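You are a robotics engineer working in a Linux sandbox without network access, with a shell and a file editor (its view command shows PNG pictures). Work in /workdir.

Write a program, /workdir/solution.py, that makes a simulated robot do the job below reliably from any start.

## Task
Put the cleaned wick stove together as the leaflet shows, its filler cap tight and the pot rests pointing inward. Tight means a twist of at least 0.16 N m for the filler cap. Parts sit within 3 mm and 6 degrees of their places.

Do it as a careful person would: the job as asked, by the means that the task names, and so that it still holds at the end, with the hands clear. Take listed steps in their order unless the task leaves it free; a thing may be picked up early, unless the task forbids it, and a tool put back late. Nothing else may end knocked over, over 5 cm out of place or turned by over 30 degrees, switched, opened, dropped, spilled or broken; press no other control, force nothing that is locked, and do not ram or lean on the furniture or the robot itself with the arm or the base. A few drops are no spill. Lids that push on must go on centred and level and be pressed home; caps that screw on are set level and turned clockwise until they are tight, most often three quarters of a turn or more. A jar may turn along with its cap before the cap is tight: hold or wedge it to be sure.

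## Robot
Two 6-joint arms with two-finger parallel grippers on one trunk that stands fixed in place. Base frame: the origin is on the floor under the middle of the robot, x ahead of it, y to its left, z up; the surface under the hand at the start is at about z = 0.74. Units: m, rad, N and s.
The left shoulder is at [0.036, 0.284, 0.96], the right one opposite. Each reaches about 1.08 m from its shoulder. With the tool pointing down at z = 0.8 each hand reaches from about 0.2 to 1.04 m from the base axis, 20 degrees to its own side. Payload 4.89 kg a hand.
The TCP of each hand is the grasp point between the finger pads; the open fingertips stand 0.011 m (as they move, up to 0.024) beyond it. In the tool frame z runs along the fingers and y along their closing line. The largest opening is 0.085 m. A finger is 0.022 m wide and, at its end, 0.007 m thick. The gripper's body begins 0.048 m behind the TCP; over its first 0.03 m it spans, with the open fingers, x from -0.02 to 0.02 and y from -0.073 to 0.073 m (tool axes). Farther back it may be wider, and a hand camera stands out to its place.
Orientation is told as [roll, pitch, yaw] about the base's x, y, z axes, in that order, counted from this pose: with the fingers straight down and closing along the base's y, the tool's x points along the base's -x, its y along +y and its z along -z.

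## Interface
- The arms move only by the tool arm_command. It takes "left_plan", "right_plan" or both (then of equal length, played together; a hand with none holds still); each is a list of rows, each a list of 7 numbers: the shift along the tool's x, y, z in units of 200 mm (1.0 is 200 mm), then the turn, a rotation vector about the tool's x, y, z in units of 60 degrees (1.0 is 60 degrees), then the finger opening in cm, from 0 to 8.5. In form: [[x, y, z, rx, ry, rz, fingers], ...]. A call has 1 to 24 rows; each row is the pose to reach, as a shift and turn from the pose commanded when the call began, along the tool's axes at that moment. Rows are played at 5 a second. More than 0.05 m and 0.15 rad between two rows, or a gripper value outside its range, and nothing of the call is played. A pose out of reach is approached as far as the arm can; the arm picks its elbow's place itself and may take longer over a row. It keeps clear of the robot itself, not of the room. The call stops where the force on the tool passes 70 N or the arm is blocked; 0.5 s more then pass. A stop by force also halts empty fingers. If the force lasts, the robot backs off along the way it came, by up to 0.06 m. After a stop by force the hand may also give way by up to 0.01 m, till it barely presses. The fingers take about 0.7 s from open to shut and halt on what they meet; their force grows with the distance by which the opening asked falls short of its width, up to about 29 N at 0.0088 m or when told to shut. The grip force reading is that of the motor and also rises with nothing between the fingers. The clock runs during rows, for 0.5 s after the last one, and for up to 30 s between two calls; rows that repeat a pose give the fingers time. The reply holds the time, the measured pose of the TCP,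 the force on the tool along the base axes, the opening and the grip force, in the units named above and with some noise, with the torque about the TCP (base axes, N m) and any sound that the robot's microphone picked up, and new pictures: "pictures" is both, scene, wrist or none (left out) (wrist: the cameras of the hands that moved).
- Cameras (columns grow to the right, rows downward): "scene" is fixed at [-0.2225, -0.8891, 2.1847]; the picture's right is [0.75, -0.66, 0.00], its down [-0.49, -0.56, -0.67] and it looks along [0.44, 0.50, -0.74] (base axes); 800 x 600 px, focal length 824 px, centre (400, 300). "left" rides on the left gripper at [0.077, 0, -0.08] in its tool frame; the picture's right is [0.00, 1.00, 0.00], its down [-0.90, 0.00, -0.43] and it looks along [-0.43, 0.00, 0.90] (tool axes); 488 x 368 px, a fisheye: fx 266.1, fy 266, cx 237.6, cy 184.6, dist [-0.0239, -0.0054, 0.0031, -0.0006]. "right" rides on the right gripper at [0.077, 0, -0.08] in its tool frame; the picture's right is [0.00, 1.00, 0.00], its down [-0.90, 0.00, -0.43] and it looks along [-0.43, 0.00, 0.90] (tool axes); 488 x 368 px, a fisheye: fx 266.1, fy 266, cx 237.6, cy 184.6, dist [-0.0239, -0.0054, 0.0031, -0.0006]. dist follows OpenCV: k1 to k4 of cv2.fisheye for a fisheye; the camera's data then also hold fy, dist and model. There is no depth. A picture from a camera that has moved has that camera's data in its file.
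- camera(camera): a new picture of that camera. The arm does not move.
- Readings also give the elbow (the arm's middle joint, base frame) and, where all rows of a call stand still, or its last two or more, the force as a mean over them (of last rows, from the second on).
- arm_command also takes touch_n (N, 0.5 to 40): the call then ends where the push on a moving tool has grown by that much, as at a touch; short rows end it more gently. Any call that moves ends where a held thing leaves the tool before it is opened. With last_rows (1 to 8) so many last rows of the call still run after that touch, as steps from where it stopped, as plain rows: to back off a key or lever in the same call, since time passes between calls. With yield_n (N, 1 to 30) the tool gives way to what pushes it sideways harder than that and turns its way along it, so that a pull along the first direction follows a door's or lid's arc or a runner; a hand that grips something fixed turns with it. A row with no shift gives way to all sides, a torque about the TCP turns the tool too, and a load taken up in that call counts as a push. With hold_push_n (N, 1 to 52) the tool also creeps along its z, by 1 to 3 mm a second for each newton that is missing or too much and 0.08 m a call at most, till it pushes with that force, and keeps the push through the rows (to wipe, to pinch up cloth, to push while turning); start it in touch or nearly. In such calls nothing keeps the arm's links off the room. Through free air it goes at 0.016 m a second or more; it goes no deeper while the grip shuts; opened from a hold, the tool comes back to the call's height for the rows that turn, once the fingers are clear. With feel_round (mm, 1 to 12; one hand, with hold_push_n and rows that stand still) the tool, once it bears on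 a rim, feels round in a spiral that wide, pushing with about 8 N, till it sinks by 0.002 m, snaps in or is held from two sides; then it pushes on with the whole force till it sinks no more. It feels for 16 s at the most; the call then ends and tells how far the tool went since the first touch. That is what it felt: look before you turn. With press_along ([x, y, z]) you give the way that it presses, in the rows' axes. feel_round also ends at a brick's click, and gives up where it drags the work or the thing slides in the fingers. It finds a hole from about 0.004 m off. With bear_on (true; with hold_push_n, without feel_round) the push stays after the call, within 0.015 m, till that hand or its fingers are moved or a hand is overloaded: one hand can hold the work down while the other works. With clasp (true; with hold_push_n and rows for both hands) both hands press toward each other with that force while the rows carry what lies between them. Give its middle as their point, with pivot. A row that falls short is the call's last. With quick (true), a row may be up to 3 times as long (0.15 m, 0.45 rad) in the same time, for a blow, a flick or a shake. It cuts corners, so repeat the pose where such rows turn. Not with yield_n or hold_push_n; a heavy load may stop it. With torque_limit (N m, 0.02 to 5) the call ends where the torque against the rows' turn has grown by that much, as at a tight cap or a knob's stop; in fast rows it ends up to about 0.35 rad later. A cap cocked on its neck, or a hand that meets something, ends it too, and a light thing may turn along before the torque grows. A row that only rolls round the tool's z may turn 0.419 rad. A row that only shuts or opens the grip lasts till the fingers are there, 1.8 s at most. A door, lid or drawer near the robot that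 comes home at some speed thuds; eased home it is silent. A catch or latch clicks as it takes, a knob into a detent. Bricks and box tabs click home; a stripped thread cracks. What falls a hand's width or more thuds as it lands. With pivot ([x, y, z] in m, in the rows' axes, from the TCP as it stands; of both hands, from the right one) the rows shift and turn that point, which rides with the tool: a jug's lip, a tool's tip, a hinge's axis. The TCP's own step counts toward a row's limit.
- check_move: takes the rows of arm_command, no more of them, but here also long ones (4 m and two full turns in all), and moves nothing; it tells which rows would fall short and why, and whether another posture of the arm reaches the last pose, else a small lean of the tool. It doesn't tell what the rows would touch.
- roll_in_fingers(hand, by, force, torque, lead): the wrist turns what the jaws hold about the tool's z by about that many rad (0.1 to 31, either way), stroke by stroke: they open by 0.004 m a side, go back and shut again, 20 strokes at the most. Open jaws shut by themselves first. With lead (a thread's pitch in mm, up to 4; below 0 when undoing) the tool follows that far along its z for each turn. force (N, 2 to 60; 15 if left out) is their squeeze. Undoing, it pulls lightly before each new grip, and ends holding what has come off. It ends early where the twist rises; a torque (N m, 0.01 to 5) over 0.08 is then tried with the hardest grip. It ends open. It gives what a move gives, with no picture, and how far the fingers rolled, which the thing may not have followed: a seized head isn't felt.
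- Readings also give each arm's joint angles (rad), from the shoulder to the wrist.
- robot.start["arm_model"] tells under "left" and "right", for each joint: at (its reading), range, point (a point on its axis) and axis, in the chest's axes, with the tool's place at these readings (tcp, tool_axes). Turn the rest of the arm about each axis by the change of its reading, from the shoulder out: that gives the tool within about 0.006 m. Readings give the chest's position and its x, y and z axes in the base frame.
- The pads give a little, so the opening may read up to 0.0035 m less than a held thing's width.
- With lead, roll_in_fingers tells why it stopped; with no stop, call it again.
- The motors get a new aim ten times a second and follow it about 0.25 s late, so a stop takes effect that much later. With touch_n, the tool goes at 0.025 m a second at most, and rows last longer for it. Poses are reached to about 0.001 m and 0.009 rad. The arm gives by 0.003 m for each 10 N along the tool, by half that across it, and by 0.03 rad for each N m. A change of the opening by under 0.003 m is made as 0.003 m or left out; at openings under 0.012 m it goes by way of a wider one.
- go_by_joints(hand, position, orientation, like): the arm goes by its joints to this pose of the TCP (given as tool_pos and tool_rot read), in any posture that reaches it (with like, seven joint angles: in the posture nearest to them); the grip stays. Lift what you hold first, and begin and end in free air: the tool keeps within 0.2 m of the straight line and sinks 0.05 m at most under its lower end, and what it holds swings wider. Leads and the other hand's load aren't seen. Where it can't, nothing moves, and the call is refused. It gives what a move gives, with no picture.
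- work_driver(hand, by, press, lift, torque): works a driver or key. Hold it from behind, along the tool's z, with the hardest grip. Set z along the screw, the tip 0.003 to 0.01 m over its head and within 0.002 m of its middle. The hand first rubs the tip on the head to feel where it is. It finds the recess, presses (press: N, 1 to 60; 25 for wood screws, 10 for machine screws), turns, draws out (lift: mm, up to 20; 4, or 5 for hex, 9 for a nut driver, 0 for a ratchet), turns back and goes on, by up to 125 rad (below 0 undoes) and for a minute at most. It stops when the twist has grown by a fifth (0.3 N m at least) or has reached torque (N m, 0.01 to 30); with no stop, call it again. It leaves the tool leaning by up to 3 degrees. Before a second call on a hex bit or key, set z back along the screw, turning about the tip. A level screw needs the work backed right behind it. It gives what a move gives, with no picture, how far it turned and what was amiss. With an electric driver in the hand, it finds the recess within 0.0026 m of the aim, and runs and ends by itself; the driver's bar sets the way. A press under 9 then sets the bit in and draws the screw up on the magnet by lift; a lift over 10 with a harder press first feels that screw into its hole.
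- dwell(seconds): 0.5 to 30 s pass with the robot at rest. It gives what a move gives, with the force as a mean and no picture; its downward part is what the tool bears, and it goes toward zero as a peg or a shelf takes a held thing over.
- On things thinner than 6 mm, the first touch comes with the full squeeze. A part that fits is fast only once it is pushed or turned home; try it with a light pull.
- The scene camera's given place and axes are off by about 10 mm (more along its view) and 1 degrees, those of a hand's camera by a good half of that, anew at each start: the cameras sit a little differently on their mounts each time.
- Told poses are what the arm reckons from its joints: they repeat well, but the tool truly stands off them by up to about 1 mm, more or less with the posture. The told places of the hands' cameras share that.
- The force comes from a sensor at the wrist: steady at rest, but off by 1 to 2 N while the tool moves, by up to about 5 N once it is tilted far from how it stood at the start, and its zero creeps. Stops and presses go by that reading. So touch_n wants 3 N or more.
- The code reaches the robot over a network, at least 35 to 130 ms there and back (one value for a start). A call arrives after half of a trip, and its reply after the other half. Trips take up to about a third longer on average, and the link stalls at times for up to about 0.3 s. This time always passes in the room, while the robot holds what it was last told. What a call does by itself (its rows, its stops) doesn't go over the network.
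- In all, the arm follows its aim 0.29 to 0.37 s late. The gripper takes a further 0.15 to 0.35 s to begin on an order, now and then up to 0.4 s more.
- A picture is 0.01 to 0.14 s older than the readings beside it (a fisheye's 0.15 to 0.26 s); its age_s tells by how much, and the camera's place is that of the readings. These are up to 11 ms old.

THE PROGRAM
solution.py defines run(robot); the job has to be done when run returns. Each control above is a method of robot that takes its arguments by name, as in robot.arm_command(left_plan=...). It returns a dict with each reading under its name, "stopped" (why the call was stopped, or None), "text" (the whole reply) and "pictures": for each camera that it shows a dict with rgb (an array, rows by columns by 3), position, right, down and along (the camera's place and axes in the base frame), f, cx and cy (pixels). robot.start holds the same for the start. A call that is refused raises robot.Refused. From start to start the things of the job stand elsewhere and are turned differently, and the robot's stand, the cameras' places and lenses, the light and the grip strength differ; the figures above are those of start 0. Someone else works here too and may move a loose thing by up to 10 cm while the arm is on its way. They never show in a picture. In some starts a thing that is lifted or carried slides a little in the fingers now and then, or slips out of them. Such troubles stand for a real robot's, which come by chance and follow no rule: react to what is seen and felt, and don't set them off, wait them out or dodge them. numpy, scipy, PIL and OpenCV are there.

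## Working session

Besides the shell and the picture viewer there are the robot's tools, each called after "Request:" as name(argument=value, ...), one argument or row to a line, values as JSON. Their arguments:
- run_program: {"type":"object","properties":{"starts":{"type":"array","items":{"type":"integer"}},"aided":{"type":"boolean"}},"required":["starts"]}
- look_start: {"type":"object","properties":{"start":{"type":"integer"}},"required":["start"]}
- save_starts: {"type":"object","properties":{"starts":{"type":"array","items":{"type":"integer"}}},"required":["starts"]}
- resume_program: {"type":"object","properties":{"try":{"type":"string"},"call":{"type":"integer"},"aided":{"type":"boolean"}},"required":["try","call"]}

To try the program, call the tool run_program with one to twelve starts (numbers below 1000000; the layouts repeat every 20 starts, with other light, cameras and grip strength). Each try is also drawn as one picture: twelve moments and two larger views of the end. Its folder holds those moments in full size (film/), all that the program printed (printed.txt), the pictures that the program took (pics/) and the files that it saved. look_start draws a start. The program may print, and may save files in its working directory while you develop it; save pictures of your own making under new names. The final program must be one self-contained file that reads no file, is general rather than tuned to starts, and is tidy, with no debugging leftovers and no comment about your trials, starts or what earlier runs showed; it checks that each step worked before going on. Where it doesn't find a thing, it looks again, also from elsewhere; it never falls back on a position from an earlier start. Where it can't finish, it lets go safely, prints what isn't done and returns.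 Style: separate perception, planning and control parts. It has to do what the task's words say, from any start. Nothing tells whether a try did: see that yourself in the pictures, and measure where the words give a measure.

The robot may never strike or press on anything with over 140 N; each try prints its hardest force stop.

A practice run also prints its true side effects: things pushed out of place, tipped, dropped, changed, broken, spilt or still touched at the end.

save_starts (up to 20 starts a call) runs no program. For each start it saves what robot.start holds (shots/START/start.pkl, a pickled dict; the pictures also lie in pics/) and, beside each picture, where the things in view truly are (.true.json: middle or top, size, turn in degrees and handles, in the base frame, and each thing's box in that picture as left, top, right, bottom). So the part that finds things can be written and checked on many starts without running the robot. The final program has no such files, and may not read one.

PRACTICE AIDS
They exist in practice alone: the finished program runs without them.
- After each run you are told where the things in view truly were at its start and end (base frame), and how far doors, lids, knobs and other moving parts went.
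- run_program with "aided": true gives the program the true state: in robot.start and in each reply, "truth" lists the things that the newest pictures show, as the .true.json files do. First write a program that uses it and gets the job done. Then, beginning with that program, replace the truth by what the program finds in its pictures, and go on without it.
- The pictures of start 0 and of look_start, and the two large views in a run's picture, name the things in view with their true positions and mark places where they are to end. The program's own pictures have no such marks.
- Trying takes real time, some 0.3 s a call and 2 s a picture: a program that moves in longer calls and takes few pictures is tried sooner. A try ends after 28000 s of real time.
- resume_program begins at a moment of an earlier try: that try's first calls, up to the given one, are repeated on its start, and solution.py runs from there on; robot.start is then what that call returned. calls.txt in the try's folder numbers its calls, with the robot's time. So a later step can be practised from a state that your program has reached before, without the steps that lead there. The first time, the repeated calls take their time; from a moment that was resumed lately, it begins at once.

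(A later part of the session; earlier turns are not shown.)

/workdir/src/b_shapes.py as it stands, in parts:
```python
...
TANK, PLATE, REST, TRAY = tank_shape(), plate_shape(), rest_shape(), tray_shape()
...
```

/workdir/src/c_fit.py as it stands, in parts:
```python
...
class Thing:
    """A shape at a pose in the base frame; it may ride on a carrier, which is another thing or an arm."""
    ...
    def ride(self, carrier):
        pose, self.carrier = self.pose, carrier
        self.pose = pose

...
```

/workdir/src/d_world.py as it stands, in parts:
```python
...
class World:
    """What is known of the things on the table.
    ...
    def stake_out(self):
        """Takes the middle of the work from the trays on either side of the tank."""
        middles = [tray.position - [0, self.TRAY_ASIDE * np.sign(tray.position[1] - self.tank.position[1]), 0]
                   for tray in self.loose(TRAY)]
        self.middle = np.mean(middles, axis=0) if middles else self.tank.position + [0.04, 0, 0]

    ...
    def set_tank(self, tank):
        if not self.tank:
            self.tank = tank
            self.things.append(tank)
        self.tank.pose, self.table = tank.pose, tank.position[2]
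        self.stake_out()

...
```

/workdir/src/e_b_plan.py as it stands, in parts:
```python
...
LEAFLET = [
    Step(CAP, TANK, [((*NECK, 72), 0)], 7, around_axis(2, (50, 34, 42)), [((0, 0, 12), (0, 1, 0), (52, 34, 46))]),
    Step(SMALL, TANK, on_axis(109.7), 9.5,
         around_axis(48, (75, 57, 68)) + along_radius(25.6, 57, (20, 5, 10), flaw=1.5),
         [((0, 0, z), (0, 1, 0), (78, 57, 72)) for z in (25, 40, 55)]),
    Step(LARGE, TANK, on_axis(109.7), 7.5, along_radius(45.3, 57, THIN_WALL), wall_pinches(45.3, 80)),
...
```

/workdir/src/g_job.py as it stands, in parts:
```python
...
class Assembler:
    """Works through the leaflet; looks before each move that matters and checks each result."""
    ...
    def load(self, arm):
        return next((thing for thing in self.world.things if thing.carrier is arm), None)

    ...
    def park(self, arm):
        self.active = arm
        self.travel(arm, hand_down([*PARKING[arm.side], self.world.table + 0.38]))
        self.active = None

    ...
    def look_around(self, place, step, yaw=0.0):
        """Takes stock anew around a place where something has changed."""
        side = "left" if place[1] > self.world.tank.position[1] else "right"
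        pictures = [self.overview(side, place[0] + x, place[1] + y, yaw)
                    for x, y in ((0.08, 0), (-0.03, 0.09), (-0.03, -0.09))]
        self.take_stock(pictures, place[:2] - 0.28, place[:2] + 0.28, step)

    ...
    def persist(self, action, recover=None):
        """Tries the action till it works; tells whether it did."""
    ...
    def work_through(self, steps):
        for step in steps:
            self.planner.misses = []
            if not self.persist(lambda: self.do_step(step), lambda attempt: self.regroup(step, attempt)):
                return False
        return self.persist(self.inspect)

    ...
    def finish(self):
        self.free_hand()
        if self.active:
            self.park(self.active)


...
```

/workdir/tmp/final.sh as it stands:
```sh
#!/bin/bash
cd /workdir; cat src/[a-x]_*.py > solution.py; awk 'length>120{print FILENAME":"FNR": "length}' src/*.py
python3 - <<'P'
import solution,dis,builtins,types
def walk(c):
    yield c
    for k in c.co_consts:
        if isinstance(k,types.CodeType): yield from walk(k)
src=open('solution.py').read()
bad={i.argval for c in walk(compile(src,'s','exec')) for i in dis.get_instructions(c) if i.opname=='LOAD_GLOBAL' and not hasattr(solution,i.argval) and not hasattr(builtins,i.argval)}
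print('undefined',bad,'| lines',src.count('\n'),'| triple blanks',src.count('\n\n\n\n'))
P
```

```bash
cd /workdir; python3 tmp/t_plan.py; cat src/e_a_paths.py src/e_b_plan.py
```

```text
0 ['r1.4@-45', 'r0.0@15', 'r0.1@15', 'r0.0@6', 'r0.0@-15', 'l0.2@40', 'l1.1@2', 'l1.2@2', 'l1.7@2'] 2.7s
1 ['r0.3@32', 'l0.0@-45', 'l0.2@-0', 'l0.0@-42', 'r0.6@-0', 'l0.1@34', 'l1.0@-4', 'l1.1@-4', 'l1.9@176'] 2.8s
2 ['r1.3@60', 'l0.1@-30', 'r0.3@-45', 'l0.0@-49', 'r0.1@-0', 'l0.3@38', 'l1.0@0', 'l1.0@0', 'l1.7@0'] 2.6s
3 ['r1.4@-45', 'l0.0@-45', 'r0.1@45', 'l0.0@-52', 'r0.0@-0', 'l0.2@37', 'l0.8@-1', 'l1.1@-1', 'l1.7@-1'] 2.4s
4 ['r0.1@2', 'r0.0@30', 'r0.1@45', 'r0.0@13', 'r0.0@-17', 'l0.2@-43', 'l0.9@-4', 'l1.1@-4', 'l1.4@1'] 2.6s
5 ['r1.6@-44', 'r0.2@16', 'r0.2@46', 'l0.1@-26', 'r0.1@-14', 'l0.2@38', 'l1.1@0', 'l1.4@0', 'l1.6@0'] 2.6s
6 ['r0.1@4', 'l0.0@-45', 'r0.1@45', 'l0.0@-57', 'r0.0@-0', 'l0.2@38', 'l0.9@0', 'l1.1@0', 'l1.6@0'] 2.4s
7 ['r2.4@77', 'l0.1@-60', 'r0.1@37', 'r0.1@3', 'r0.0@-0', 'l0.2@35', 'l0.7@-3', 'l0.9@-3', 'l1.6@-3'] 2.6s
8 ['r1.4@45', 'l0.0@-45', 'l0.2@-0', 'l0.1@-16', 'r0.1@-7', 'l0.2@38', 'l0.9@0', 'l1.1@0', 'l1.8@0'] 2.6s
9 ['r0.1@-0', 'l0.0@-45', 'r0.1@45', 'l0.0@-55', 'r0.1@-0', 'l0.2@38', 'l0.9@0', 'l1.1@0', 'l1.6@0'] 2.6s
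10 ['r1.2@57', 'r0.3@11', 'r0.3@-49', 'r0.3@-5', 'r0.1@-4', 'l0.2@40', 'l0.9@2', 'l1.3@2', 'l1.7@2'] 2.5s
11 ['r1.4@-39', 'l0.1@-39', 'r0.2@-39', 'l0.0@-48', 'r0.1@-9', 'l0.2@39', 'l0.9@1', 'l1.1@1', 'l1.8@1'] 2.6s
12 ['r0.0@-12', 'r0.0@15', 'r0.1@-45', 'r0.0@9', 'r0.0@-19', 'l0.2@37', 'l0.9@-1', 'r1.2@-1', 'l1.5@-1'] 2.5s
13 ['r0.1@-1', 'r0.1@4', 'r0.1@-41', 'r0.0@0', 'r0.0@-11', 'l0.3@38', 'l1.1@0', 'l1.4@0', 'l1.6@0'] 2.5s
14 ['r3.2@84', 'l0.0@-47', 'l0.2@-2', 'l0.2@-15', 'r0.1@-2', 'l0.2@39', 'l0.9@1', 'l1.0@1', 'l1.7@1'] 2.7s
15 ['r1.6@45', 'l0.2@-45', 'l0.7@30', 'l0.2@5', 'r0.6@-15', 'l0.3@35', 'l1.1@-3', 'l1.4@-3', 'l1.8@-3'] 2.7s
16 ['r0.2@6', 'l0.0@-45', 'r0.2@45', 'l0.0@-37', 'r0.1@-0', 'l0.2@34', 'l0.9@-4', 'l1.1@-4', 'l1.8@-4'] 2.4s
17 ['r0.0@-3', 'r0.2@15', 'r0.2@45', 'l0.0@-46', 'r0.1@-15', 'l0.2@38', 'l1.1@0', 'l1.3@0', 'l1.6@0'] 2.5s
18 ['r1.4@-45', 'l0.0@-45', 'r0.1@45', 'r0.1@5', 'r0.0@-0', 'l0.2@37', 'l0.9@-1', 'l1.1@-1', 'l1.7@-1'] 2.6s
19 ['r1.4@-45', 'l0.0@-45', 'r0.1@45', 'r0.1@-2', 'r0.0@-0', 'l0.2@38', 'l0.9@0', 'l1.0@0', 'l1.7@0'] 2.7s
# ======================================================================================
# Planning: hand poses and paths
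# ======================================================================================

DOWN = frame(axes=np.diag([-1.0, 1.0, -1.0]))
SIDES = {"left": 1, "right": -1}
PARKING = {"left": (0.36, 0.45), "right": (0.36, -0.45)}
CAMERA_PLACE = np.array([0.077, 0.0, -0.08])
CAMERA_AXIS = np.array([-0.43, 0.0, 0.90])


def hand_down(position, yaw=0.0):
    return upright(position, yaw) @ DOWN


def lean_and_yaw(tool):
    """Splits a tool's orientation into a turn about the vertical and a lean that follows it."""
    along = -tool[:3, 2]
    lean = unit(np.cross(UP, along)) * np.arccos(np.clip(along[2], -1, 1))
    return lean, yaw_of(frame(axes=turn(-lean)) @ tool @ DOWN)


class Posture:
    """How an arm stands, elbow up, when its tool is at a pose; the sizes are those of the arm's model."""

    TOOL_LENGTH, WRIST_LENGTH, WRIST_ASIDE, REACH, ROLL_RANGE = 0.242, 0.1, 0.134, 0.817, 3.05

    def __init__(self, side, tool):
        self.foot = np.array([0.06, 0.42 * SIDES[side], 0.96])
        wrist = tool[:3, 3] - self.TOOL_LENGTH * tool[:3, 2]
        x, y, _ = wrist - self.foot
        self.bearing = np.arctan2(y, x) + SIDES[side] * np.arcsin(min(self.WRIST_ASIDE / np.hypot(x, y), 1))
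        across = heading(self.bearing + np.pi / 2)
        link = np.cross(tool[:3, 2], across)
        self.bend = np.linalg.norm(link)
        self.roll = np.arctan2(-link @ tool[:3, 1], -link @ tool[:3, 0])
        self.forearm_end = wrist - self.WRIST_LENGTH * unit(link) + SIDES[side] * self.WRIST_ASIDE * across
        self.stretch = np.linalg.norm(self.forearm_end - self.foot)
        self.joints = np.array([wrist, wrist - self.WRIST_LENGTH * unit(link), self.forearm_end])

    @property
    def strain(self):
        """How awkward the posture is; infinite where the arm can't take it."""
        if abs(self.roll) > self.ROLL_RANGE - 0.12 or not 0.2 < self.stretch < self.REACH - 0.012 or self.bend < 0.4:
            return np.inf
        return 0.1 * self.roll ** 2 + 8 * max(self.stretch - 0.68, 0)


def strain(side, *tools):
    return sum(Posture(side, tool).strain for tool in tools) / len(tools)


def within_reach(side, tool):
    """The pose, drawn toward the arm as far as it takes to reach it."""
    posture = Posture(side, tool)
    while posture.stretch > Posture.REACH - 0.025:
        tool = shifted(tool, -0.01 * heading(posture.bearing))
        posture = Posture(side, tool)
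    return tool


def straight_path(side, start, goal, pace, turn_pace):
    """Poses on the line from start to goal; the wrist turns the way that stays within its range."""
    (lean, yaw), (last_lean, last_yaw) = lean_and_yaw(start), lean_and_yaw(goal)
    first, last = Posture(side, start), Posture(side, goal)
    about = last.roll + last.bearing - first.roll - first.bearing
    swing = about + wrapped(last_yaw - yaw - about)
    shift, bend = goal[:3, 3] - start[:3, 3], last_lean - lean
    count = int(max(np.linalg.norm(shift) / pace, (abs(swing) + np.linalg.norm(bend)) / turn_pace)) + 1
    return [frame(start[:3, 3] + k * shift, turn(lean + k * bend) @ turn(UP * (yaw + k * swing))) @ DOWN
            for k in np.arange(1, count + 1) / count]


def view_of(point, distance, yaw=0.0, pitch=0.0):
    """The tool pose whose camera looks at the point from that distance."""
    axes = turn(UP * yaw) @ turn([0, pitch, 0]) @ DOWN[:3, :3]
    return frame(point - axes @ (CAMERA_PLACE + distance * CAMERA_AXIS), axes)


# ======================================================================================
# Planning: the steps, their grips and their seats
# ======================================================================================

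class Grip:
    """A tool pose in a part's frame. The jaws, in mm, come at the part so wide, hold it and let go of it."""

    def __init__(self, pose, jaws, flaw=0.0):
        self.pose, self.flaw = pose, flaw
        self.opening, self.width, self.release = np.array(jaws) * MM


def from_above(place, yaw, tips, jaws, flaw=0.0):
    """The grip that has the fingertips at that height once they hold the part; sizes in mm."""
    position = np.array([place[0], place[1], tips]) * MM + UP * finger_reach(jaws[1] * MM)
    return Grip(hand_down(position, yaw), jaws, flaw)


def around_axis(tips, jaws):
    return [from_above((0, 0), yaw, tips, jaws) for yaw in np.arange(0, 360, 15) * DEG]


def along_radius(radius, tips, jaws, angles=range(0, 360, 15), flaw=0.0):
    return [from_above(radius * heading(angle * DEG), (angle + side) * DEG, tips, jaws, flaw)
            for angle in angles for side in (-90, 90)]


def wall_pinches(radius, height):
    return [((0, y, z), (0, 1, 0), (22, 4.6, 16)) for y in (-radius, radius) for z in (9, height - 9)]


def on_axis(height, yaws=(0,)):
    return [((0, 0, height), yaw) for yaw in yaws]


class Step:
    """One step of the leaflet; sizes in mm and degrees.

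    The part goes, in one of the grips, to one of the seats on its base and meets its guide `entry`
    above it. A pinch is a place, a closing line and the jaws by which it can be taken at any slant.
    """

    def __init__(self, shape, base, seats, entry, grips, pinches=()):
        self.shape, self.base, self.entry, self.grips, self.pinches = shape, base, entry * MM, grips, pinches
        self.seats = [upright(np.array(place) * MM, yaw * DEG) for place, yaw in seats]

    def gap(self, seat, pose):
        return (inverse(seat) @ pose)[2, 3]

    def sits(self, seat, pose):
        """Whether a part is all the way down on a seat, and not with one side on its guide."""
        local = inverse(seat) @ pose
        yaw = abs(wrapped(yaw_of(local), self.shape.period)) if self.shape.period else 0.0
        high_side = local[2, 3] + self.shape.radius * np.sin(tilt_of(local))
        return (np.hypot(*local[:2, 3]) < 4 * MM and max(tilt_of(local), yaw) < 5 * DEG
                and -5 * MM < local[2, 3] < 2.8 * MM and high_side < 0.65 * self.entry)


PEG_ANGLES = (60, 180, 300)
THIN_WALL = (22, 3.9, 8)
CAP_TRAVEL = 5.2 * MM
LEAFLET = [
    Step(CAP, TANK, [((*NECK, 72), 0)], 7, around_axis(2, (50, 34, 42)), [((0, 0, 12), (0, 1, 0), (52, 34, 46))]),
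    Step(SMALL, TANK, on_axis(109.7), 9.5,
         around_axis(48, (75, 57, 68)) + along_radius(25.6, 57, (20, 5, 10), flaw=1.5),
         [((0, 0, z), (0, 1, 0), (78, 57, 72)) for z in (25, 40, 55)]),
    Step(LARGE, TANK, on_axis(109.7), 7.5, along_radius(45.3, 57, THIN_WALL), wall_pinches(45.3, 80)),
    Step(SPREADER, TANK, on_axis(183.8), 7, around_axis(12, (36, 16, 28)),
         [((0, 0, 22), (0, 1, 0), (36, 16, 28)), ((0, 0, 8), (0, 1, 0), (76, 58, 72))]),
    Step(SHIELD, TANK, on_axis(109.7), 7.5, along_radius(64.2, 55, THIN_WALL), wall_pinches(64.2, 78)),
    Step(PLATE, TANK, on_axis(192, (0, 120, 240)), 13, along_radius(79.7, 3.3, (52, 38, 48), PEG_ANGLES)),
] + 3 * [
    Step(REST, PLATE, [(73.5 * heading(angle * DEG) + 2 * UP, angle) for angle in PEG_ANGLES], 14,
         [from_above((0, 0), yaw, tips, (30, 14, 26), flaw) for yaw in (0, np.pi) for tips, flaw in ((5, 0), (13, 1))],
         [((-11.9, 0, 22), (1, 0, 0), (76, 60.6, 72)), ((0, 0, 13), (0, 1, 0), (30, 14, 26))]
         + [((x, 0, 13), (0, 0, 1), (40, 26, 36)) for x in (-8, 0, 8)]),
]


def slanted_grips(part, pinches):
    """Grips with a level closing line that come in at all slants and keep the fingertips off the ground."""
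    ground = part.outline[:, 2].min()
    for place, closing, jaws in pinches:
        level = part.pose[:3, :3] @ closing
        if abs(level[2]) > 0.35:
            continue
        for sign, slant in itertools.product((1, -1), np.arange(-60, 61, 15) * DEG):
            along = turn(level * slant) @ unit(level * level[2] - UP)
            axes = np.column_stack([np.cross(sign * level, along), sign * level, along])
            tips = apply(part.pose, np.array(place) * MM) + 8 * MM * along
            tips[2] = max(tips[2], ground + (1.5 + 11 * abs(axes[2, 0])) * MM)
            yield Grip(inverse(part.pose) @ frame(tips - finger_reach(jaws[1] * MM) * along, axes), jaws)


# ======================================================================================
# Planning: who carries what, and where to
# ======================================================================================

@functools.lru_cache(maxsize=None)
def hand_points(opening):
    """Points all over the fingers, the gripper, its camera and the wrist, in the tool frame."""
    points = []
    for body in hand_bodies(opening) + [Box((19, -24, -115), (104, 24, -64)), Box((-36, -36, -200), (36, 36, -85))]:
        ticks = [np.linspace(low, high, int((high - low) / 0.008) + 2) for low, high in zip(body.low, body.high)]
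        grid = np.array(list(itertools.product(*ticks)))
        points.append(grid[body.distance(grid) > -0.1 * MM])
    return np.vstack(points)


def clearance(points, obstacles):
    """The least distance between the points and the things near them."""
    least = 1.0
    for thing in obstacles:
        near = points[np.linalg.norm(points[:, :2] - thing.position[:2], axis=1) < thing.shape.radius + 0.09]
        if len(near):
            least = min(least, thing.distance(near).min())
    return least


def backed(tool, distance):
    return tool @ frame((0, 0, -distance))


class Transfer:
    """Which hand takes which part by which grip, and where it leaves it: on a seat of its base,
    or else on a free spot of the table, which is given as the tool's pose."""

    def __init__(self, side, part, grip, cost, seat=None, spot=None):
        self.side, self.part, self.grip, self.cost, self.seat, self.spot = side, part, grip, cost, seat, spot


class Planner:
    """Chooses among the ways to do a step; misses are the tool poses at which the work went wrong."""

    CRUISE, APPROACH = 0.24, 0.05
    AWKWARD = 6.0

    def __init__(self, world):
        self.world, self.misses = world, []

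    def aloft(self, tool, load=None):
        """The pose right above the given one at which the hand and its load, in the tool frame, clear everything."""
        points = hand_points(0.05) if load is None else np.vstack([hand_points(0.05), load])
        return shifted(tool, UP * max(self.world.table + self.CRUISE - apply(tool, points)[:, 2].min(), 0))

    def strain(self, side, tool, part, hold):
        """How awkward it is to hold a part at that pose and to carry it aloft there."""
        above = backed(tool, self.APPROACH)
        return strain(side, tool, above, self.aloft(above, apply(inverse(hold), part.shape.points)))

    def room(self, tool, grip, part):
        """How near the hand comes to anything but the part, on its way in and out and while it shuts."""
        world, hand = self.world, hand_points(grip.opening)
        ways = [backed(tool, self.APPROACH)] + ([tool] if tilt_of(tool @ DOWN) > 10 * DEG else [])
        points = [apply(way, hand) + UP * lift for way in ways for lift in (0, 0.035, 0.07)]
        points = np.vstack(points + [apply(tool, hand), apply(tool, hand_points(grip.width))])
        body = apply(tool, hand[hand[:, 2] < -0.03])
        return min(clearance(points, world.without(part)), world.leeway(body).min(),
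                   body[:, 2].min() - world.table - 4 * MM)

    def arm_is_free(self, side, tool):
        """Whether the wrist and the forearm keep off the things, the room and the other, parked arm."""
        world = self.world
        joints = np.vstack([Posture(side, pose).joints for pose in (tool, backed(tool, self.APPROACH))])
        across = -SIDES[side] * joints[:, 1] - 0.75 * joints[:, 0]
        return (joints[:, 2].min() > world.table + 0.1 and clearance(joints, world.things) > 0.07
                and world.leeway(joints).min() > 0.05 and across.max() < 0.02)

    def missed(self, tool):
        return sum(np.linalg.norm(offset(miss, tool) * [40, 40, 40, 2, 2, 2]) < 1 for miss in self.misses)

    def taking(self, part, grip):
        """The cost, for each hand, of taking a part by a grip."""
        tool = part.pose @ grip.pose
        costs = {side: self.strain(side, tool, part, grip.pose) for side in SIDES}
        costs = {side: cost for side, cost in costs.items() if np.isfinite(cost) and self.arm_is_free(side, tool)}
        room = self.room(tool, grip, part) if costs else -1
        drawback = grip.flaw + (4 + 8 * tilt_of(tool @ DOWN)) * np.exp(-room / 0.005) + 5 * self.missed(tool)
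        return {side: cost + drawback for side, cost in costs.items() if room > -3 * MM}

    def plain_grips(self, step, part):
        return step.grips if tilt_of(part.pose) < 35 * DEG else []

    def direct(self, step):
        """The ways of bringing a part straight to a seat."""
        base = self.world.base_of(step)
        for part in self.world.loose(step.shape):
            for grip in self.plain_grips(step, part):
                seats = self.world.free_seats(step)
                if not step.shape.period:
                    flips = (0,) if step.shape is CAP else (0, np.pi)
                    seats = [seats[0] @ upright((0, 0, 0), flip - lean_and_yaw(grip.pose)[1]) for flip in flips]
                for (side, cost), seat in itertools.product(self.taking(part, grip).items(), seats):
                    effort = self.strain(side, base.pose @ seat @ grip.pose, part, grip.pose)
                    if np.isfinite(effort):
                        yield Transfer(side, part, grip, cost + effort, seat=seat)

    def regrips(self, part):
        """The ways of taking a part to stand it up, or else to lay it on its side where that can be done."""
        step = next(step for step in LEAFLET if step.shape is part.shape)
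        slanted = [grip for grip in slanted_grips(part, step.pinches)
                   if part.distance(apply(part.pose @ grip.pose, hand_points(grip.opening))).min() > MM]
        for grip in slanted + self.plain_grips(step, part):
            slant = self.stand_up(part, grip.pose)
            tilt, tipping = tilt_of(slant @ inverse(grip.pose)), part.shape.tipping
            effort = 2 * tilt_of(part.pose @ grip.pose @ DOWN) ** 2 + 2 * tilt_of(slant @ DOWN) ** 2
            effort += 4 * tilt / tipping if tilt < 0.9 * tipping else 9 + 6 * abs(tilt - np.pi / 2)
            for side, cost in self.taking(part, grip).items():
                yield Transfer(side, part, grip, cost + effort)

    def detour(self, step):
        """The best way of bringing a part that lies toppled, hemmed in or too far off to a handy spot."""
        options = [transfer for part in self.world.loose(step.shape) for transfer in self.regrips(part)]
        for transfer in sorted(options, key=lambda option: option.cost)[:12]:
            transfer.spot = self.spot(transfer.side, transfer.part, transfer.grip.pose, transfer.grip)
            if transfer.spot is not None:
                return transfer
        return None

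    def outlook(self, part, pose):
        """What it would cost to stand a part up from that pose."""
        if tilt_of(pose) < part.shape.tipping:
            return 0.0
        world, moved = copy.copy(self.world), Thing(part.shape, pose)
        world.things = world.without(part) + [moved]
        return min((transfer.cost for transfer in Planner(world).regrips(moved)), default=np.inf)

    def stand_up(self, part, hold):
        """The tool's orientation, with a level closing line, that sets a part most nearly on its foot."""
        load, hand = apply(inverse(hold), part.shape.points), hand_points(0.05)
        wanted = np.arctan2(hold[2, 0], -hold[2, 2]) if abs(hold[2, 1]) < 0.7 else 0.0
        for pitch in np.linspace(np.clip(wanted, -60 * DEG, 60 * DEG), 0, 25):
            tool = frame(axes=turn([0, pitch, 0])) @ DOWN
            if apply(tool, hand[hand[:, 2] < -0.03])[:, 2].min() > apply(tool, load)[:, 2].min() + 0.017:
                break
        return tool

    def spot(self, side, part, hold, grip):
        """The tool's pose at which it sets a part down on a free spot in front of the tank, or None."""
        world, radius = self.world, part.shape.radius
        slant, load = self.stand_up(part, hold), apply(inverse(hold), part.shape.points)
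        others, handy = world.without(part), world.tank.position[:2] - [0.2, 0]
        places = itertools.product(np.arange(0.33 + radius, 0.75, 0.025), np.arange(-0.45, 0.46, 0.025) + handy[1])
        for place in sorted(places, key=lambda place: np.linalg.norm(place - handy)):
            if (clearance(np.array([[*place, world.table + 0.01]]), others) < min(radius + 0.02, 0.085)
                    or any(np.linalg.norm(miss[:2, 3] - place) < radius + 0.04 for miss in self.misses)):
                continue
            tools = []
            for yaw in np.array([0, -1, 1, -2, 2, -3, 3, -4, 4, -5, 5, 6]) * 30 * DEG:
                tool = upright((0, 0, 0), yaw) @ slant
                points = apply(tool, load)
                tool = shifted(tool, np.r_[place - points[:, :2].mean(0), world.table - points[:, 2].min()])
                if (np.isfinite(self.strain(side, tool, part, hold)) and self.arm_is_free(side, tool)
                        and clearance(apply(tool, load), others) > 0.008 and self.room(tool, grip, part) > 0.012):
                    tools.append(tool)
            if tools:
                return min(tools, key=lambda tool: self.outlook(part, tool @ inverse(hold)))
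        return None

    def plan(self, step):
        """The next transfer toward getting the step done, or None."""
        best = min(self.direct(step), key=lambda transfer: transfer.cost, default=None)
        if best and best.cost < self.AWKWARD:
            return best
        detour = self.detour(step)
        return detour if detour and (not best or detour.cost < best.cost - 2) else best
```

```bash
cd /workdir; cat tmp/mk.sh; echo; cat tmp/x_reach.py; echo; ls runs | tail -20; cat runs/025_start232/printed.txt; sed -n 245,275p runs/025_start232/calls.txt | cut -c1-200
```

```text
#!/bin/bash
cd /workdir; cat src/[a-x]_*.py tmp/hooks.py $1 > solution.py; python3 -m pyflakes solution.py 2>/dev/null | grep -v redefinition; python3 -c "import solution"

def run(robot):
    A=Assembler(robot); out=[]
    for side in SIDES:
        A.park(A.arms[side])
    rng=np.random.default_rng(0)
    for side in SIDES:
        arm=A.arms[side]
        for k in range(450):
            x,y=rng.uniform(0.23,0.55),rng.uniform(-0.55,0.6); yaw=rng.uniform(-np.pi,np.pi); pitch=rng.choice([0,0,0,1])*rng.uniform(-60,60)*DEG
            tool=frame((x,y,0.77),turn(UP*yaw)@turn([0,pitch,0]))@DOWN
            if abs(Posture(side,tool).roll)>2.9 or Posture(side,tool).stretch>0.8 or Posture(side,tool).bend<0.4: continue
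            above=backed(tool,0.05); high=A.planner.aloft(above); start=A.planner.aloft(arm.pose)
            path=straight_path(side,start,high,0.12,0.5)[-20:]+[above,tool]
            try: r=robot.check_move(**{side+'_plan':[arm._row(p) for p in path]}); t=r['text']
            except robot.Refused as e: t='REFUSED '+str(e)
            out.append((side,tool,len(path),t))
    pickle.dump(out,open('reach.pkl','wb'))
    for o in out[:3]: print(o[3][:300])
    arm=A.arms['right']; part=Thing(SPREADER,upright((0.289,-0.280,0.741)))
    for slant in (0,15,-15):
        g=[g for g in slanted_grips(part,LEAFLET[3].pinches) if abs(tilt_of(part.pose@g.pose@DOWN)-abs(slant)*DEG)<0.01 and (part.pose@g.pose)[0,2]*slant>=0 and (part.pose@g.pose)[1,1]>0][0]
        tool=part.pose@g.pose; arm.asked=g.opening
        try:
            A.travel(arm,backed(tool,0.05)); arm.feel(backed(tool,0.05),5); left=arm.feel(tool,5); arm.set_fingers(0)
            print(slant,pv(tool@DOWN),'left',left,'opening',arm.opening*1000); arm.picture(); arm.set_fingers(g.opening); arm.move(backed(tool,0.05),hold=2)
        except Setback as e: print(slant,e)
    pickle.dump(LOG,open('log.pkl','wb'))

024_start119
024_start120
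024_start121
024_start122
024_start123
025_start204
025_start205
025_start206
025_start207
025_start208
025_start209
025_start210
025_start211
025_start232
025_start233
025_start234
025_start235
026_start205
026_start232
027_start232
The filler cap is tight at 0.30 N m.
Setback: the fingers didn't get the flame spreader.
Setback: the fingers didn't get the flame spreader.
Setback: the left arm refused a move: row 1 steps farther than a row can; nothing moved.
Setback: the left arm refused a move: row 1 steps farther than a row can; nothing moved.
Setback: the fingers didn't get the flame spreader.
Setback: the left hand didn't get where it should: out of reach.
Setback: the fingers didn't get the flame spreader.
Setback: the left arm refused a move: row 1 steps farther than a row can; nothing moved.
Not done: flame spreader, heat shield, top plate, pot rest, pot rest, pot rest, the last look-over
245 511.0 s arm_command
246 511.1 s camera
247 514.9 s arm_command
248 520.6 s arm_command
249 522.9 s arm_command
250 523.0 s camera
251 526.7 s arm_command
252 528.1 s arm_command
253 530.6 s arm_command
254 536.1 s arm_command
255 538.4 s arm_command
256 540.9 s arm_command
257 541.0 s camera
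258 542.9 s arm_command
259 543.0 s camera
260 545.3 s arm_command
261 545.4 s camera
262 550.2 s arm_command
263 550.3 s camera
264 555.8 s arm_command
265 559.9 s arm_command
266 560.0 s camera
267 561.3 s arm_command
268 564.4 s arm_command
269 567.1 s arm_command
270 569.7 s arm_command
271 572.2 s arm_command
272 576.5 s arm_command
273 576.6 s camera
274 578.5 s arm_command
275 578.5 s camera
```

```bash
cd /workdir; cat src/d_world.py src/f_arm.py; cat tmp/hooks.py
```

```text
# ======================================================================================
# Perception: keeping track of the table
# ======================================================================================

def slightly(thing):
    """The freedom of a thing that should still lie where it was seen."""
    if thing.shape is TRAY:
        return freedom(3 * MM, 0, 0, 2 * DEG)
    if tilt_of(thing.pose) > 5 * DEG:
        return freedom(3 * MM, 2 * MM, 2 * DEG, 2 * DEG)
    return freedom(3 * MM, MM, DEG, 2 * DEG * bool(thing.shape.period))


class World:
    """What is known of the things on the table.

    Doubts are the places at which things were sought in vain; the focus is where a part was last let go.
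    LOST to SURE are rising grades of a thing's agreement with the pictures.
    """

    STOCK = [PLATE, SHIELD, LARGE, SMALL, TRAY, TRAY, SPREADER, CAP, REST, REST, REST]
    LOW, HIGH = np.array([0.22, -0.62]), np.array([0.92, 0.72])
    LOST, GONE, PLAUSIBLE, SURE = 0.25, 0.34, 0.42, 0.56
    TRAY_ASIDE = 0.305

    def __init__(self):
        self.things, self.doubts = [], []
        self.tank, self.table, self.middle, self.focus = None, 0.74, None, None

    # ---- what is believed ----

    def loose(self, shape):
        return [thing for thing in self.things if thing.shape is shape and not thing.carrier]

    def seated(self, shape):
        return [thing for thing in self.things if thing.shape is shape and isinstance(thing.carrier, Thing)]

    def without(self, part):
        return [thing for thing in self.things if thing is not part]

    def missing(self):
        shapes = list(self.STOCK)
        for thing in self.things:
            if thing.shape in shapes:
                shapes.remove(thing.shape)
        return shapes

    def base_of(self, step):
        return self.tank if step.base is TANK else self.seated(step.base)[0]

    def free_seats(self, step):
        return [seat for seat in step.seats
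                if all(np.linalg.norm(thing.local[:3, 3] - seat[:3, 3]) > 0.02 for thing in self.seated(step.shape))]

    def leeway(self, points):
        """How far each point keeps off the walls and off the leaflet, which leans back behind the left half."""
        x, y, z = (points - self.middle).T
        leaflet = np.maximum(0.16 + 0.35 * z - x, -0.07 - y)
        return np.minimum(leaflet, np.minimum(0.59 - y, 0.4 - x))

    def likelihood(self, places):
        """How likely a part is to lie at each place: not off the table, and rather near where one was let go."""
        on_table = np.all(places - self.middle[:2] > [-0.37, -0.56], axis=1)
        on_table &= self.leeway(np.c_[places, np.full(len(places), self.table)]) > 0
        if self.focus is None:
            return on_table
        return on_table * (1 + 0.6 * np.exp(-(np.linalg.norm(places - self.focus[:2], axis=1) / 0.12) ** 2))

    def stake_out(self):
        """Takes the middle of the work from the trays on either side of the tank."""
        middles = [tray.position - [0, self.TRAY_ASIDE * np.sign(tray.position[1] - self.tank.position[1]), 0]
                   for tray in self.loose(TRAY)]
        self.middle = np.mean(middles, axis=0) if middles else self.tank.position + [0.04, 0, 0]

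    # ---- matching it with pictures ----

    def rating(self, thing, pictures):
        return agreement(thing, pictures, self.things)

    def refine(self, freedoms, pictures, reaches=(6, 4, 3, 2, 1.5, 1.5)):
        fit(freedoms, pictures, self.things, reaches)

    def confirm(self, thing, pictures, looseness):
        """Refits a thing where it's believed to be; gives how well that matches, and keeps it if it does."""
        before = thing.pose
        self.refine({thing: looseness}, pictures)
        rating = self.rating(thing, pictures)
        if rating < self.GONE:
            thing.pose = before
        return rating

    def sight_tank(self, picture, low=LOW, high=HIGH):
        """Where the bare tank seems to stand in one picture, whose camera may not be calibrated yet."""
        return Search([picture], low, high).find(TANK, stances(TANK, self.table + np.array([-0.01, 0, 0.01])), [])

    def set_tank(self, tank):
        if not self.tank:
            self.tank = tank
            self.things.append(tank)
        self.tank.pose, self.table = tank.pose, tank.position[2]
        self.stake_out()

    def follow_tank(self, pictures):
        """Keeps up with the tank and all that sits on it, which may have been shifted."""
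        tank, start, looseness = self.tank, self.tank.pose, freedom(4 * MM, MM, 0, 2 * DEG)
        self.refine({tank: looseness}, pictures)
        tries = [(self.rating(tank, pictures) + 0.05, tank.pose)]
        if tries[0][0] < self.SURE:
            tank.pose = start
            lead = next((thing for shape in (PLATE, SHIELD, LARGE) for thing in self.seated(shape)), tank)
            search = Search(pictures, tank.position - 0.15, tank.position + 0.15)
            found, _ = search.find(lead.shape, [(lead.pose[:3, :3], lead.position[2])], [])
            tank.pose = shifted(start, ((found or lead).position - lead.position) * [1, 1, 0])
            spin(tank, pictures, self.things)
            self.refine({tank: looseness}, pictures, (8, 6, 4, 3, 2, 1.5, 1.5))
            if np.linalg.norm(tank.position - start[:3, 3]) < 0.15 and abs(tank.position[2] - self.table) < 4 * MM:
                tries.append((self.rating(tank, pictures), tank.pose))
        rating, pose = max(tries, key=lambda pair: pair[0])
        tank.pose = pose if rating >= self.PLAUSIBLE else start
        return rating >= self.PLAUSIBLE

    def follow_tank_if_seen(self, pictures):
        """A passing glimpse only tells of larger shifts."""
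        start = self.tank.pose
        found = evidence(self.tank, pictures, self.things)[0] < 300 or self.follow_tank(pictures)
        if np.linalg.norm(offset(start, self.tank.pose) * [1, 1, 1, 0, 0, 0.1]) < 4 * MM:
            self.tank.pose = start
        return found

    def follow_held(self, part, pictures):
        """Refits a held part, which may have slid down in the fingers."""
        start, tries = part.pose, []
        looseness = freedom(3 * MM, 5 * MM, 4 * DEG, 3 * DEG * bool(part.shape.period or tilt_of(start) > 20 * DEG))
        for slide in (0, 5 * MM, 10 * MM):
            part.pose = shifted(start, -UP * slide)
            self.refine({part: looseness}, pictures, (8, 6, 4, 3, 2, 1.5, 1.5))
            tries.append((self.rating(part, pictures) - 0.02 * bool(slide), part.pose))
            if tries[-1][0] >= self.SURE:
                break
        rating, pose = max(tries, key=lambda pair: pair[0])
        part.pose = pose if rating >= self.GONE else start
        return rating >= self.LOST

    def has_left(self, thing, pictures, bar):
        """Whether a thing should show well in the pictures but doesn't."""
        in_view = evidence(thing, pictures, self.things)[0] > 0.4 * len(thing.shape.points)
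        return in_view and self.confirm(thing, pictures, slightly(thing)) < bar

    def forget(self, things):
        self.things = [thing for thing in self.things if thing not in things]
        self.doubts += things

    def forget_moved(self, pictures, bar=GONE):
        """Drops the loose things that have left their places; tells if a part was among them."""
        gone = [thing for thing in self.without(self.tank) if not thing.carrier and self.has_left(thing, pictures, bar)]
        self.forget(gone)
        return any(thing.shape is not TRAY for thing in gone)

    def forget_unseated(self, pictures):
        self.forget([thing for thing in self.things if thing.carrier and self.has_left(thing, pictures, self.LOST)])

    def find_on_seat(self, step, pictures):
        """The part on or just above a free seat, if the pictures are explained better with it than without."""
        def explained(scene):
            in_view, confirmed = evidence(self.tank, pictures, scene)
            return confirmed - self.GONE * in_view

        base, best = self.base_of(step), (None, 0.0)
        for seat, height in itertools.product(self.free_seats(step), (0, step.entry)):
            part = Thing(step.shape, shifted(base.pose @ seat, UP * height))
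            self.refine({part: freedom(3 * MM, 4 * MM, 4 * DEG, 3 * DEG * bool(step.shape.period))}, pictures)
            part.ride(base)
            if explained(self.things + [part]) > explained(self.things):
                best = max(best, (part, self.rating(part, pictures)), key=lambda pair: pair[1])
            part.ride(None)
        return best

    def find_missing(self, pictures, low, high, step=None):
        """Looks for the things that aren't known; for the part of the given step also where it may have fallen."""
        search = Search(pictures, np.maximum(low, self.LOW), np.minimum(high, self.HIGH), self.doubts, self.likelihood)
        for shape in self.missing():
            ground = [self.table + 2 * MM * (shape is not TRAY)]
            finds = [search.find(shape, stances(shape, ground), self.things)]
            if step and shape is step.shape and finds[0][1] < self.SURE + 0.06:
                fallen = [search.find(shape, stances(shape, ground, tilt), self.things) for tilt in shape.falls]
                finds += [(thing, rating - 0.03) for thing, rating in fallen] + [self.find_on_seat(step, pictures)]
            thing, rating = max(finds, key=lambda pair: pair[1])
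            if rating >= self.PLAUSIBLE + 0.08 * (shape is TRAY):
                self.things.append(thing)


# ======================================================================================
# Control: one arm
# ======================================================================================

class Setback(Exception):
    """Something didn't go as planned; the step has to be taken up again."""


class Arm:
    """One arm with its gripper and its camera."""

    MAX_ROWS = 24

    def __init__(self, robot, side):
        self.robot, self.side = robot, side
        self.mount, self.grip, self.slipped = Mount(), None, False
        self._read(robot.start)
        self.asked = min(self.opening, 0.085)

    def _read(self, reply):
        axes = Rotation.from_euler("xyz", reply[self.side + "_tool_rot"]).as_matrix()
        self.pose = frame(reply[self.side + "_tool_pos"], axes) @ DOWN
        self.opening = reply[self.side + "_grip_width"]
        self.force = np.array(reply.get(self.side + "_mean force", reply[self.side + "_wrist_force"]))
        self.torque = np.array(reply[self.side + "_ft_torque"])
        return reply["stopped"]

    @property
    def position(self):
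        return self.pose[:3, 3]

    @property
    def yaw(self):
        return lean_and_yaw(self.pose)[1]

    def _row(self, pose):
        step = offset(np.eye(4), inverse(self.pose) @ pose)
        return [float(v) for v in (*step[:3] / 0.2, *step[3:] / (60 * DEG), self.asked * 100)]

    def _play(self, poses, **options):
        plan = {self.side + "_plan": [self._row(pose) for pose in poses]}
        try:
            stopped = self._read(self.robot.arm_command(**plan, **options))
        except self.robot.Refused as refusal:
            raise Setback(f"the {self.side} arm refused a move: {refusal}")
        if stopped and "left the tool" in stopped:
            self.slipped = True
            raise Setback("the part slipped out of the fingers")
        return stopped

    def move(self, *goals, pace=0.04, turn_pace=0.13, hold=0, **options):
        """Goes through the goals on straight lines, pace metres a row; gives the reason of a stop, or None."""
        poses, start = [], self.pose
        for goal in goals:
            poses += straight_path(self.side, start, goal, pace, turn_pace)
            start = goal
        poses += [start] * hold
        for first in range(0, len(poses), self.MAX_ROWS):
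            stopped = self._play(poses[first:first + self.MAX_ROWS], **options)
            if stopped:
                return stopped
        return None

    def go(self, *goals, **options):
        """A move through free air, which has to arrive."""
        stopped = self.move(*goals, hold=2, **options)
        error = offset(self.pose, goals[-1])
        if stopped or np.linalg.norm(error[:3]) > 0.01 or np.linalg.norm(error[3:]) > 0.06:
            raise Setback(f"the {self.side} hand didn't get where it should: {stopped or 'out of reach'}")

    def settle(self, goal):
        """Takes out what small error a move has left."""
        for _ in range(3):
            if np.linalg.norm(offset(self.pose, goal) * [1, 1, 0.5, 0.05, 0.05, 0.1]) < 0.4 * MM:
                break
            self.go(goal)

    def feel(self, goal, force, pace=0.005):
        """Goes slowly toward the goal till it touches something; gives how much of the way is left."""
        stopped = self.move(goal, pace=pace, hold=1, touch_n=force)
        left = np.linalg.norm(self.position - goal[:3, 3])
        return left if stopped or left > 0.01 else 0.0

    def set_fingers(self, opening):
        self.asked = opening
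        self._play([self.pose] * 3)

    def holds(self):
        return abs(self.opening - self.grip.width) < min(3 * MM, 0.55 * self.grip.width)

    def picture(self):
        data = self.robot.camera(camera=self.side)["pictures"][self.side]
        return Picture(data, self.mount, self.pose, self.opening)




# ---- development hooks ----
import time, pickle, sys, traceback, inspect
T0=time.time(); LOG=[]; NOTES=[]; CUR={}
np.set_printoptions(precision=1,suppress=True,linewidth=200)
def pv(p): return np.r_[p[:3,3]*1000,Rotation.from_matrix(p[:3,:3]).as_rotvec()/DEG]
def note(*a):
    NOTES.append(f"{CUR.get('t',0):6.1f} r{time.time()-T0:.0f}/{time.process_time():.0f} c{CUR.get('n',0)} p{len(LOG)-1} "+' '.join('%.2f'%x if isinstance(x,float) else str(x) for x in a))
def snap():
    A=CUR.get('A')
    if A and LOG: LOG[-1]['things']=[(t.shape.name,t.pose.copy(),'arm' if isinstance(t.carrier,Arm) else 'base' if t.carrier else None) for t in A.world.things]
_pic=Arm.picture
def _picture(self):
    snap(); CUR['n']=CUR.get('n',0)+1
    r=self.robot.camera(camera=self.side); d=r['pictures'][self.side]
    tag='/'.join(f.function for f in inspect.stack()[1:4][::-1])
    LOG.append(dict(data={k:v for k,v in d.items() if k!='rgb'},png=cv2.imencode('.png',d['rgb'])[1],tool=self.pose,opening=self.opening,mount=self.mount.pose.copy(),tag=tag,side=self.side,truth=r.get('truth')))
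    return Picture(d,self.mount,self.pose,self.opening)
Arm.picture=_picture
_rd=Arm._read
def _read(self,reply):
    s=_rd(self,reply); 
    if 'pictures' in reply and reply is not self.robot.start: CUR['n']=CUR.get('n',0)+1
    CUR['t']=reply['t']
    heard=[l for l in reply['text'].split('\n') if 'heard' in l or 'short' in l]
    if s or heard: note('   stop',self.side,pv(self.pose@DOWN),'w',self.opening*1000,'F',self.force,'Tz',float(self.torque[2]),(s or '')[:90],heard)
    return s
Arm._read=_read
_ini=Assembler.__init__
def _init(self,robot): _ini(self,robot); CUR['A']=self
Assembler.__init__=_init
_rat=World.rating
def _rating(self,thing,pictures):
    r=_rat(self,thing,pictures); f=inspect.stack()[1].function
    note('      rate',f,thing.shape.name,pv(thing.pose),r); return r
World.rating=_rating
_fm=World.find_missing
def _find(self,*a,**k):
    n=len(self.things); _fm(self,*a,**k)
    for t in self.things[n:]: note('  found',t.shape.name,pv(t.pose),agreement(t,a[0],self.things))
World.find_missing=_find
_sb=Setback.__init__
def _sbi(self,m): Exception.__init__(self,m); note('SETBACK',m)
Setback.__init__=_sbi
_run=run
def run(robot):
    try: _run(robot)
    finally:
        snap(); pickle.dump(LOG,open('log.pkl','wb')); open('notes.txt','w').write('\n'.join(NOTES))


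_pl=Planner.plan
def _plan(self,step):
    t=_pl(self,step)
    if t: note("plan",step.shape.name,t.side,pv(t.part.pose@t.grip.pose@DOWN),float(t.cost),t.spot is not None and pv(t.spot@DOWN))
    return t
Planner.plan=_plan
_si=Step.sits
def _sits(self,seat,pose):
    r=_si(self,seat,pose); note("seated",self.shape.name,pv(inverse(seat)@pose),r); return r
Step.sits=_sits
```

```bash
cd /workdir; ls runs/025_start232 runs/026_start232 | head -40; python3 - <<'P'
import pickle,numpy as np
np.set_printoptions(precision=4,suppress=True,linewidth=200)
L=pickle.load(open('runs/026_start232/log.pkl','rb'))
for i,e in enumerate(L):
    th=e.get('things',[])
    print(i,e['side'],e['tag'],[n[:5] for n,p,c in th if c])
    if i>55: break
P
sed -n 200,258p runs/025_start232/calls.txt | tr '\n' ';'
```

```text
runs/025_start232:
calls.txt
film
film.png
pics
printed.txt
solution.py

runs/026_start232:
calls.txt
film
film.png
log.pkl
notes.txt
pics
printed.txt
solution.py
0 left find_tank/overview/look_from []
1 left prepare/calibrate_camera/look_from []
2 left prepare/calibrate_camera/look_from []
3 left prepare/calibrate_camera/look_from []
4 left prepare/calibrate_camera/look_from []
5 left prepare/calibrate_camera/look_from []
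6 left prepare/calibrate_camera/look_from []
7 left survey/overview/look_from []
8 left survey/overview/look_from []
9 left survey/overview/look_from []
10 left survey/overview/look_from []
11 right prepare/calibrate_camera/look_from []
12 right prepare/calibrate_camera/look_from []
13 right prepare/calibrate_camera/look_from []
14 right prepare/calibrate_camera/look_from []
15 right prepare/calibrate_camera/look_from []
16 right prepare/calibrate_camera/look_from []
17 right survey/overview/look_from []
18 right survey/overview/look_from []
19 right survey/overview/look_from []
20 right survey/overview/look_from []
21 right pick/grasp/look_from []
22 right carry_out/pick/grasp ['fille']
23 right do_step/carry_out/pick ['fille']
24 right set_on/line_up/look_at_work ['fille']
25 right set_on/line_up/look_at_work ['fille']
26 right carry_out/set_on/look_at_work []
27 right carry_out/close_tank/check_seated ['fille']
28 right pick/grasp/look_from ['fille']
29 right carry_out/pick/grasp ['small', 'fille']
30 right do_step/carry_out/pick ['small', 'fille']
31 right set_on/line_up/look_at_work ['small', 'fille']
32 right set_on/line_up/look_at_work ['small', 'fille']
33 right carry_out/set_on/look_at_work ['fille']
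34 right do_step/carry_out/check_seated ['small', 'fille']
35 right pick/grasp/look_from ['small', 'fille']
36 right carry_out/pick/grasp ['large', 'small', 'fille']
37 right do_step/carry_out/pick ['large', 'small', 'fille']
38 right set_on/line_up/look_at_work ['large', 'small', 'fille']
39 right set_on/line_up/look_at_work ['large', 'small', 'fille']
40 right carry_out/set_on/look_at_work ['small', 'fille']
41 right do_step/carry_out/check_seated ['large', 'small', 'fille']
42 right pick/grasp/look_from ['large', 'small', 'fille']
43 right carry_out/pick/grasp ['large', 'small', 'fille']
44 right look_around/overview/look_from ['large', 'small', 'fille']
45 right look_around/overview/look_from ['large', 'small', 'fille']
46 right look_around/overview/look_from ['large', 'small', 'fille']
47 left pick/grasp/look_from ['large', 'small', 'fille']
48 left carry_out/pick/grasp ['large', 'small', 'fille', 'flame']
49 left do_step/carry_out/pick ['large', 'small', 'fille', 'flame']
50 left set_on/line_up/look_at_work ['large', 'small', 'fille', 'flame']
51 left set_on/line_up/look_at_work ['large', 'small', 'fille', 'flame']
52 left carry_out/set_on/look_at_work ['large', 'small', 'fille']
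53 left do_step/carry_out/check_seated ['large', 'small', 'fille', 'flame']
54 right pick/grasp/look_from ['large', 'small', 'fille', 'flame']
55 right carry_out/pick/grasp ['heat ', 'large', 'small', 'fille', 'flame']
56 right do_step/carry_out/pick ['heat ', 'large', 'small', 'fille', 'flame']
200 418.0 s arm_command;201 418.1 s camera;202 421.7 s arm_command;203 421.8 s camera;204 427.5 s arm_command;205 430.8 s arm_command;206 430.8 s camera;207 432.1 s arm_command;208 435.1 s arm_command;209 436.9 s arm_command;210 438.9 s arm_command;211 441.4 s arm_command;212 444.1 s arm_command;213 444.1 s camera;214 446.2 s arm_command;215 446.3 s camera;216 448.6 s arm_command;217 448.7 s camera;218 454.5 s arm_command;219 454.5 s camera;220 460.1 s arm_command;221 463.6 s arm_command;222 463.7 s camera;223 465.0 s arm_command;224 467.9 s arm_command;225 470.2 s arm_command;226 472.9 s arm_command;227 475.4 s arm_command;228 478.9 s arm_command;229 479.0 s camera;230 480.9 s arm_command;231 481.0 s camera;232 483.3 s arm_command;233 483.4 s camera;234 487.3 s arm_command;235 493.2 s arm_command;236 493.3 s camera;237 494.5 s arm_command;238 495.9 s arm_command;239 498.4 s arm_command;240 503.9 s arm_command;241 506.4 s arm_command;242 506.5 s camera;243 508.4 s arm_command;244 508.5 s camera;245 511.0 s arm_command;246 511.1 s camera;247 514.9 s arm_command;248 520.6 s arm_command;249 522.9 s arm_command;250 523.0 s camera;251 526.7 s arm_command;252 528.1 s arm_command;253 530.6 s arm_command;254 536.1 s arm_command;255 538.4 s arm_command;256 540.9 s arm_command;257 541.0 s camera;258 542.9 s arm_command;
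```

```bash
cd /workdir; python3 - <<'P'
import pickle,numpy as np
L=pickle.load(open('runs/026_start232/log.pkl','rb'))
th=[(n,p.tolist(),c) for n,p,c in L[41]['things'] if 'flame' not in n]
m={'left':L[47]['mount'].tolist(),'right':L[41]['mount'].tolist()}
print([(n,np.round(np.array(p)[:3,3],3),c) for n,p,c in L[41]['things']])
open('tmp/x_dead.py','w').write(f'''

def _run(robot):
    A=Assembler(robot); W=A.world
    names={{s.name:s for s in World.STOCK+[TANK]}}
    for side,p in {m!r}.items(): A.arms[side].mount.pose=np.array(p)
    TH={th!r}
    for n,p,c in TH:
        t=Thing(names[n],np.array(p))
        if t.shape is TANK: W.set_tank(t)
        else:
            W.things.append(t)
            if c: t.ride(W.tank)
    W.stake_out()
    for arm in A.arms.values(): arm.asked=0.085; A.active=None; A.park(arm)
    print(A.persist(lambda: A.look_around(np.array([0.40,-0.25,0.74]),LEAFLET[3])))
    print(A.work_through(LEAFLET[3:4])); A.finish()
''')
P
tmp/mk.sh tmp/x_dead.py
```

```text
[('stove tank', array([ 0.629, -0.022,  0.741]), None), ('top plate', array([0.609, 0.31 , 0.744]), None), ('tray', array([0.618, 0.276, 0.74 ]), None), ('pot rest', array([0.545, 0.173, 0.742]), None), ('pot rest', array([0.708, 0.17 , 0.744]), None), ('pot rest', array([0.626, 0.171, 0.743]), None), ('heat shield', array([ 0.675, -0.387,  0.744]), None), ('large burner sleeve', array([ 0.629, -0.022,  0.851]), 'base'), ('small burner sleeve', array([ 0.63 , -0.022,  0.851]), 'base'), ('tray', array([ 0.615, -0.321,  0.741]), None), ('flame spreader', array([ 0.355, -0.27 ,  0.74 ]), None), ('filler cap', array([ 0.529, -0.017,  0.812]), 'base')]
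```

Request:
resume_program(
  try="runs/025_start232",
  call=257,
)

```text
start 232: the program ran to its end; ended at 660 s after 60 calls; force stops 0; side effects: none; picture: runs/028_start232/film.png
truly, at the start (base frame, m): stove tank middle [0.629, -0.02, 0.842], turned -93.0 degrees; small burner sleeve middle [0.533, -0.22, 0.784], turned 180.0 degrees; large burner sleeve middle [0.665, -0.238, 0.784], turned 180.0 degrees; flame spreader middle [0.356, -0.268, 0.753], turned 174.0 degrees; heat shield middle [0.675, -0.385, 0.783], turned -109.0 degrees; top plate middle [0.623, 0.313, 0.752], turned -83.0 degrees; pot rest middle [0.535, 0.173, 0.757], turned -1.0 degrees; pot rest middle [0.617, 0.172, 0.757], turned -1.0 degrees; pot rest middle [0.699, 0.17, 0.757], turned -1.0 degrees; filler cap middle [0.547, -0.397, 0.752], turned -27.0 degrees; brown tray middle [0.62, 0.279, 0.747], turned -91.0 degrees; orange tray middle [0.615, -0.32, 0.747], turned -90.0 degrees
truly, at the end (base frame, m): stove tank middle [0.629, -0.021, 0.842], turned -93.0 degrees; small burner sleeve middle [0.63, -0.02, 0.89], turned 163.0 degrees; large burner sleeve middle [0.63, -0.021, 0.89], turned -142.0 degrees; flame spreader middle [0.631, -0.021, 0.936], turned -161.0 degrees; heat shield middle [0.675, -0.385, 0.783], turned -109.0 degrees; top plate middle [0.623, 0.313, 0.752], turned -83.0 degrees; pot rest middle [0.535, 0.173, 0.757], turned -1.0 degrees; pot rest middle [0.617, 0.172, 0.757], turned -1.0 degrees; pot rest middle [0.699, 0.17, 0.757], turned -1.0 degrees; filler cap middle [0.529, -0.015, 0.82], turned -11.0 degrees
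True
True
```

```bash
cd /workdir; grep -E "plan|found|SETBACK|seated|stop" runs/028_start232/notes.txt | cut -c1-200
```

```text
 552.6 r16/3 c8 p2   found flame spreader [ 292.6 -280.6  741.6    0.     0.     0. ] 0.58
 552.6 r16/3 c8 p2 seated flame spreader [-320.5 -277.5 -183.2    0.    -0.     3.2] False
 552.6 r17/4 c8 p2 plan flame spreader right [ 296.7 -280.6  779.     0.    15.     0. ] 0.27 [438.1 -21.3 778.4   0.   15.    0. ]
 592.1 r59/4 c22 p5    stop right [438.3 -21.7 778.5  -0.3  14.6   0.3] w 16.00 F [-0.3  0.7  0.3] Tz 0.05 stopped in row 3 (right hand): the force on the tool changed by as much as was asked; the  []
 603.6 r74/5 c30 p8 seated flame spreader [-193.2  -12.6 -184.3   -0.2   -0.7    3.4] False
 603.6 r74/6 c30 p8 plan flame spreader left [435.1 -23.1 776.3  -0.   -0.7 -29.8] 0.02 False
 646.6 r124/6 c51 p13    stop left [631.4 -20.6 959.   -0.   -0.1  -3.3] w 16.00 F [ 0.2 -0.4  0.8] Tz 0.01 stopped in row 8 (left hand): the force on the tool changed by as much as was asked; the c [
 651.1 r131/7 c55 p15       rate check_seated flame spreader [630.7 -20.5 924.3  -0.6  -0.8  26.8] 0.55
 651.1 r131/7 c55 p15 seated flame spreader [ 0.9 -0.7  0.4 -0.7 -0.6  0.5] True
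```

```bash
cd /workdir; tmp/final.sh; cp solution.py solution_v7.py
```

```text
undefined set() | lines 1704 | triple blanks 0
```

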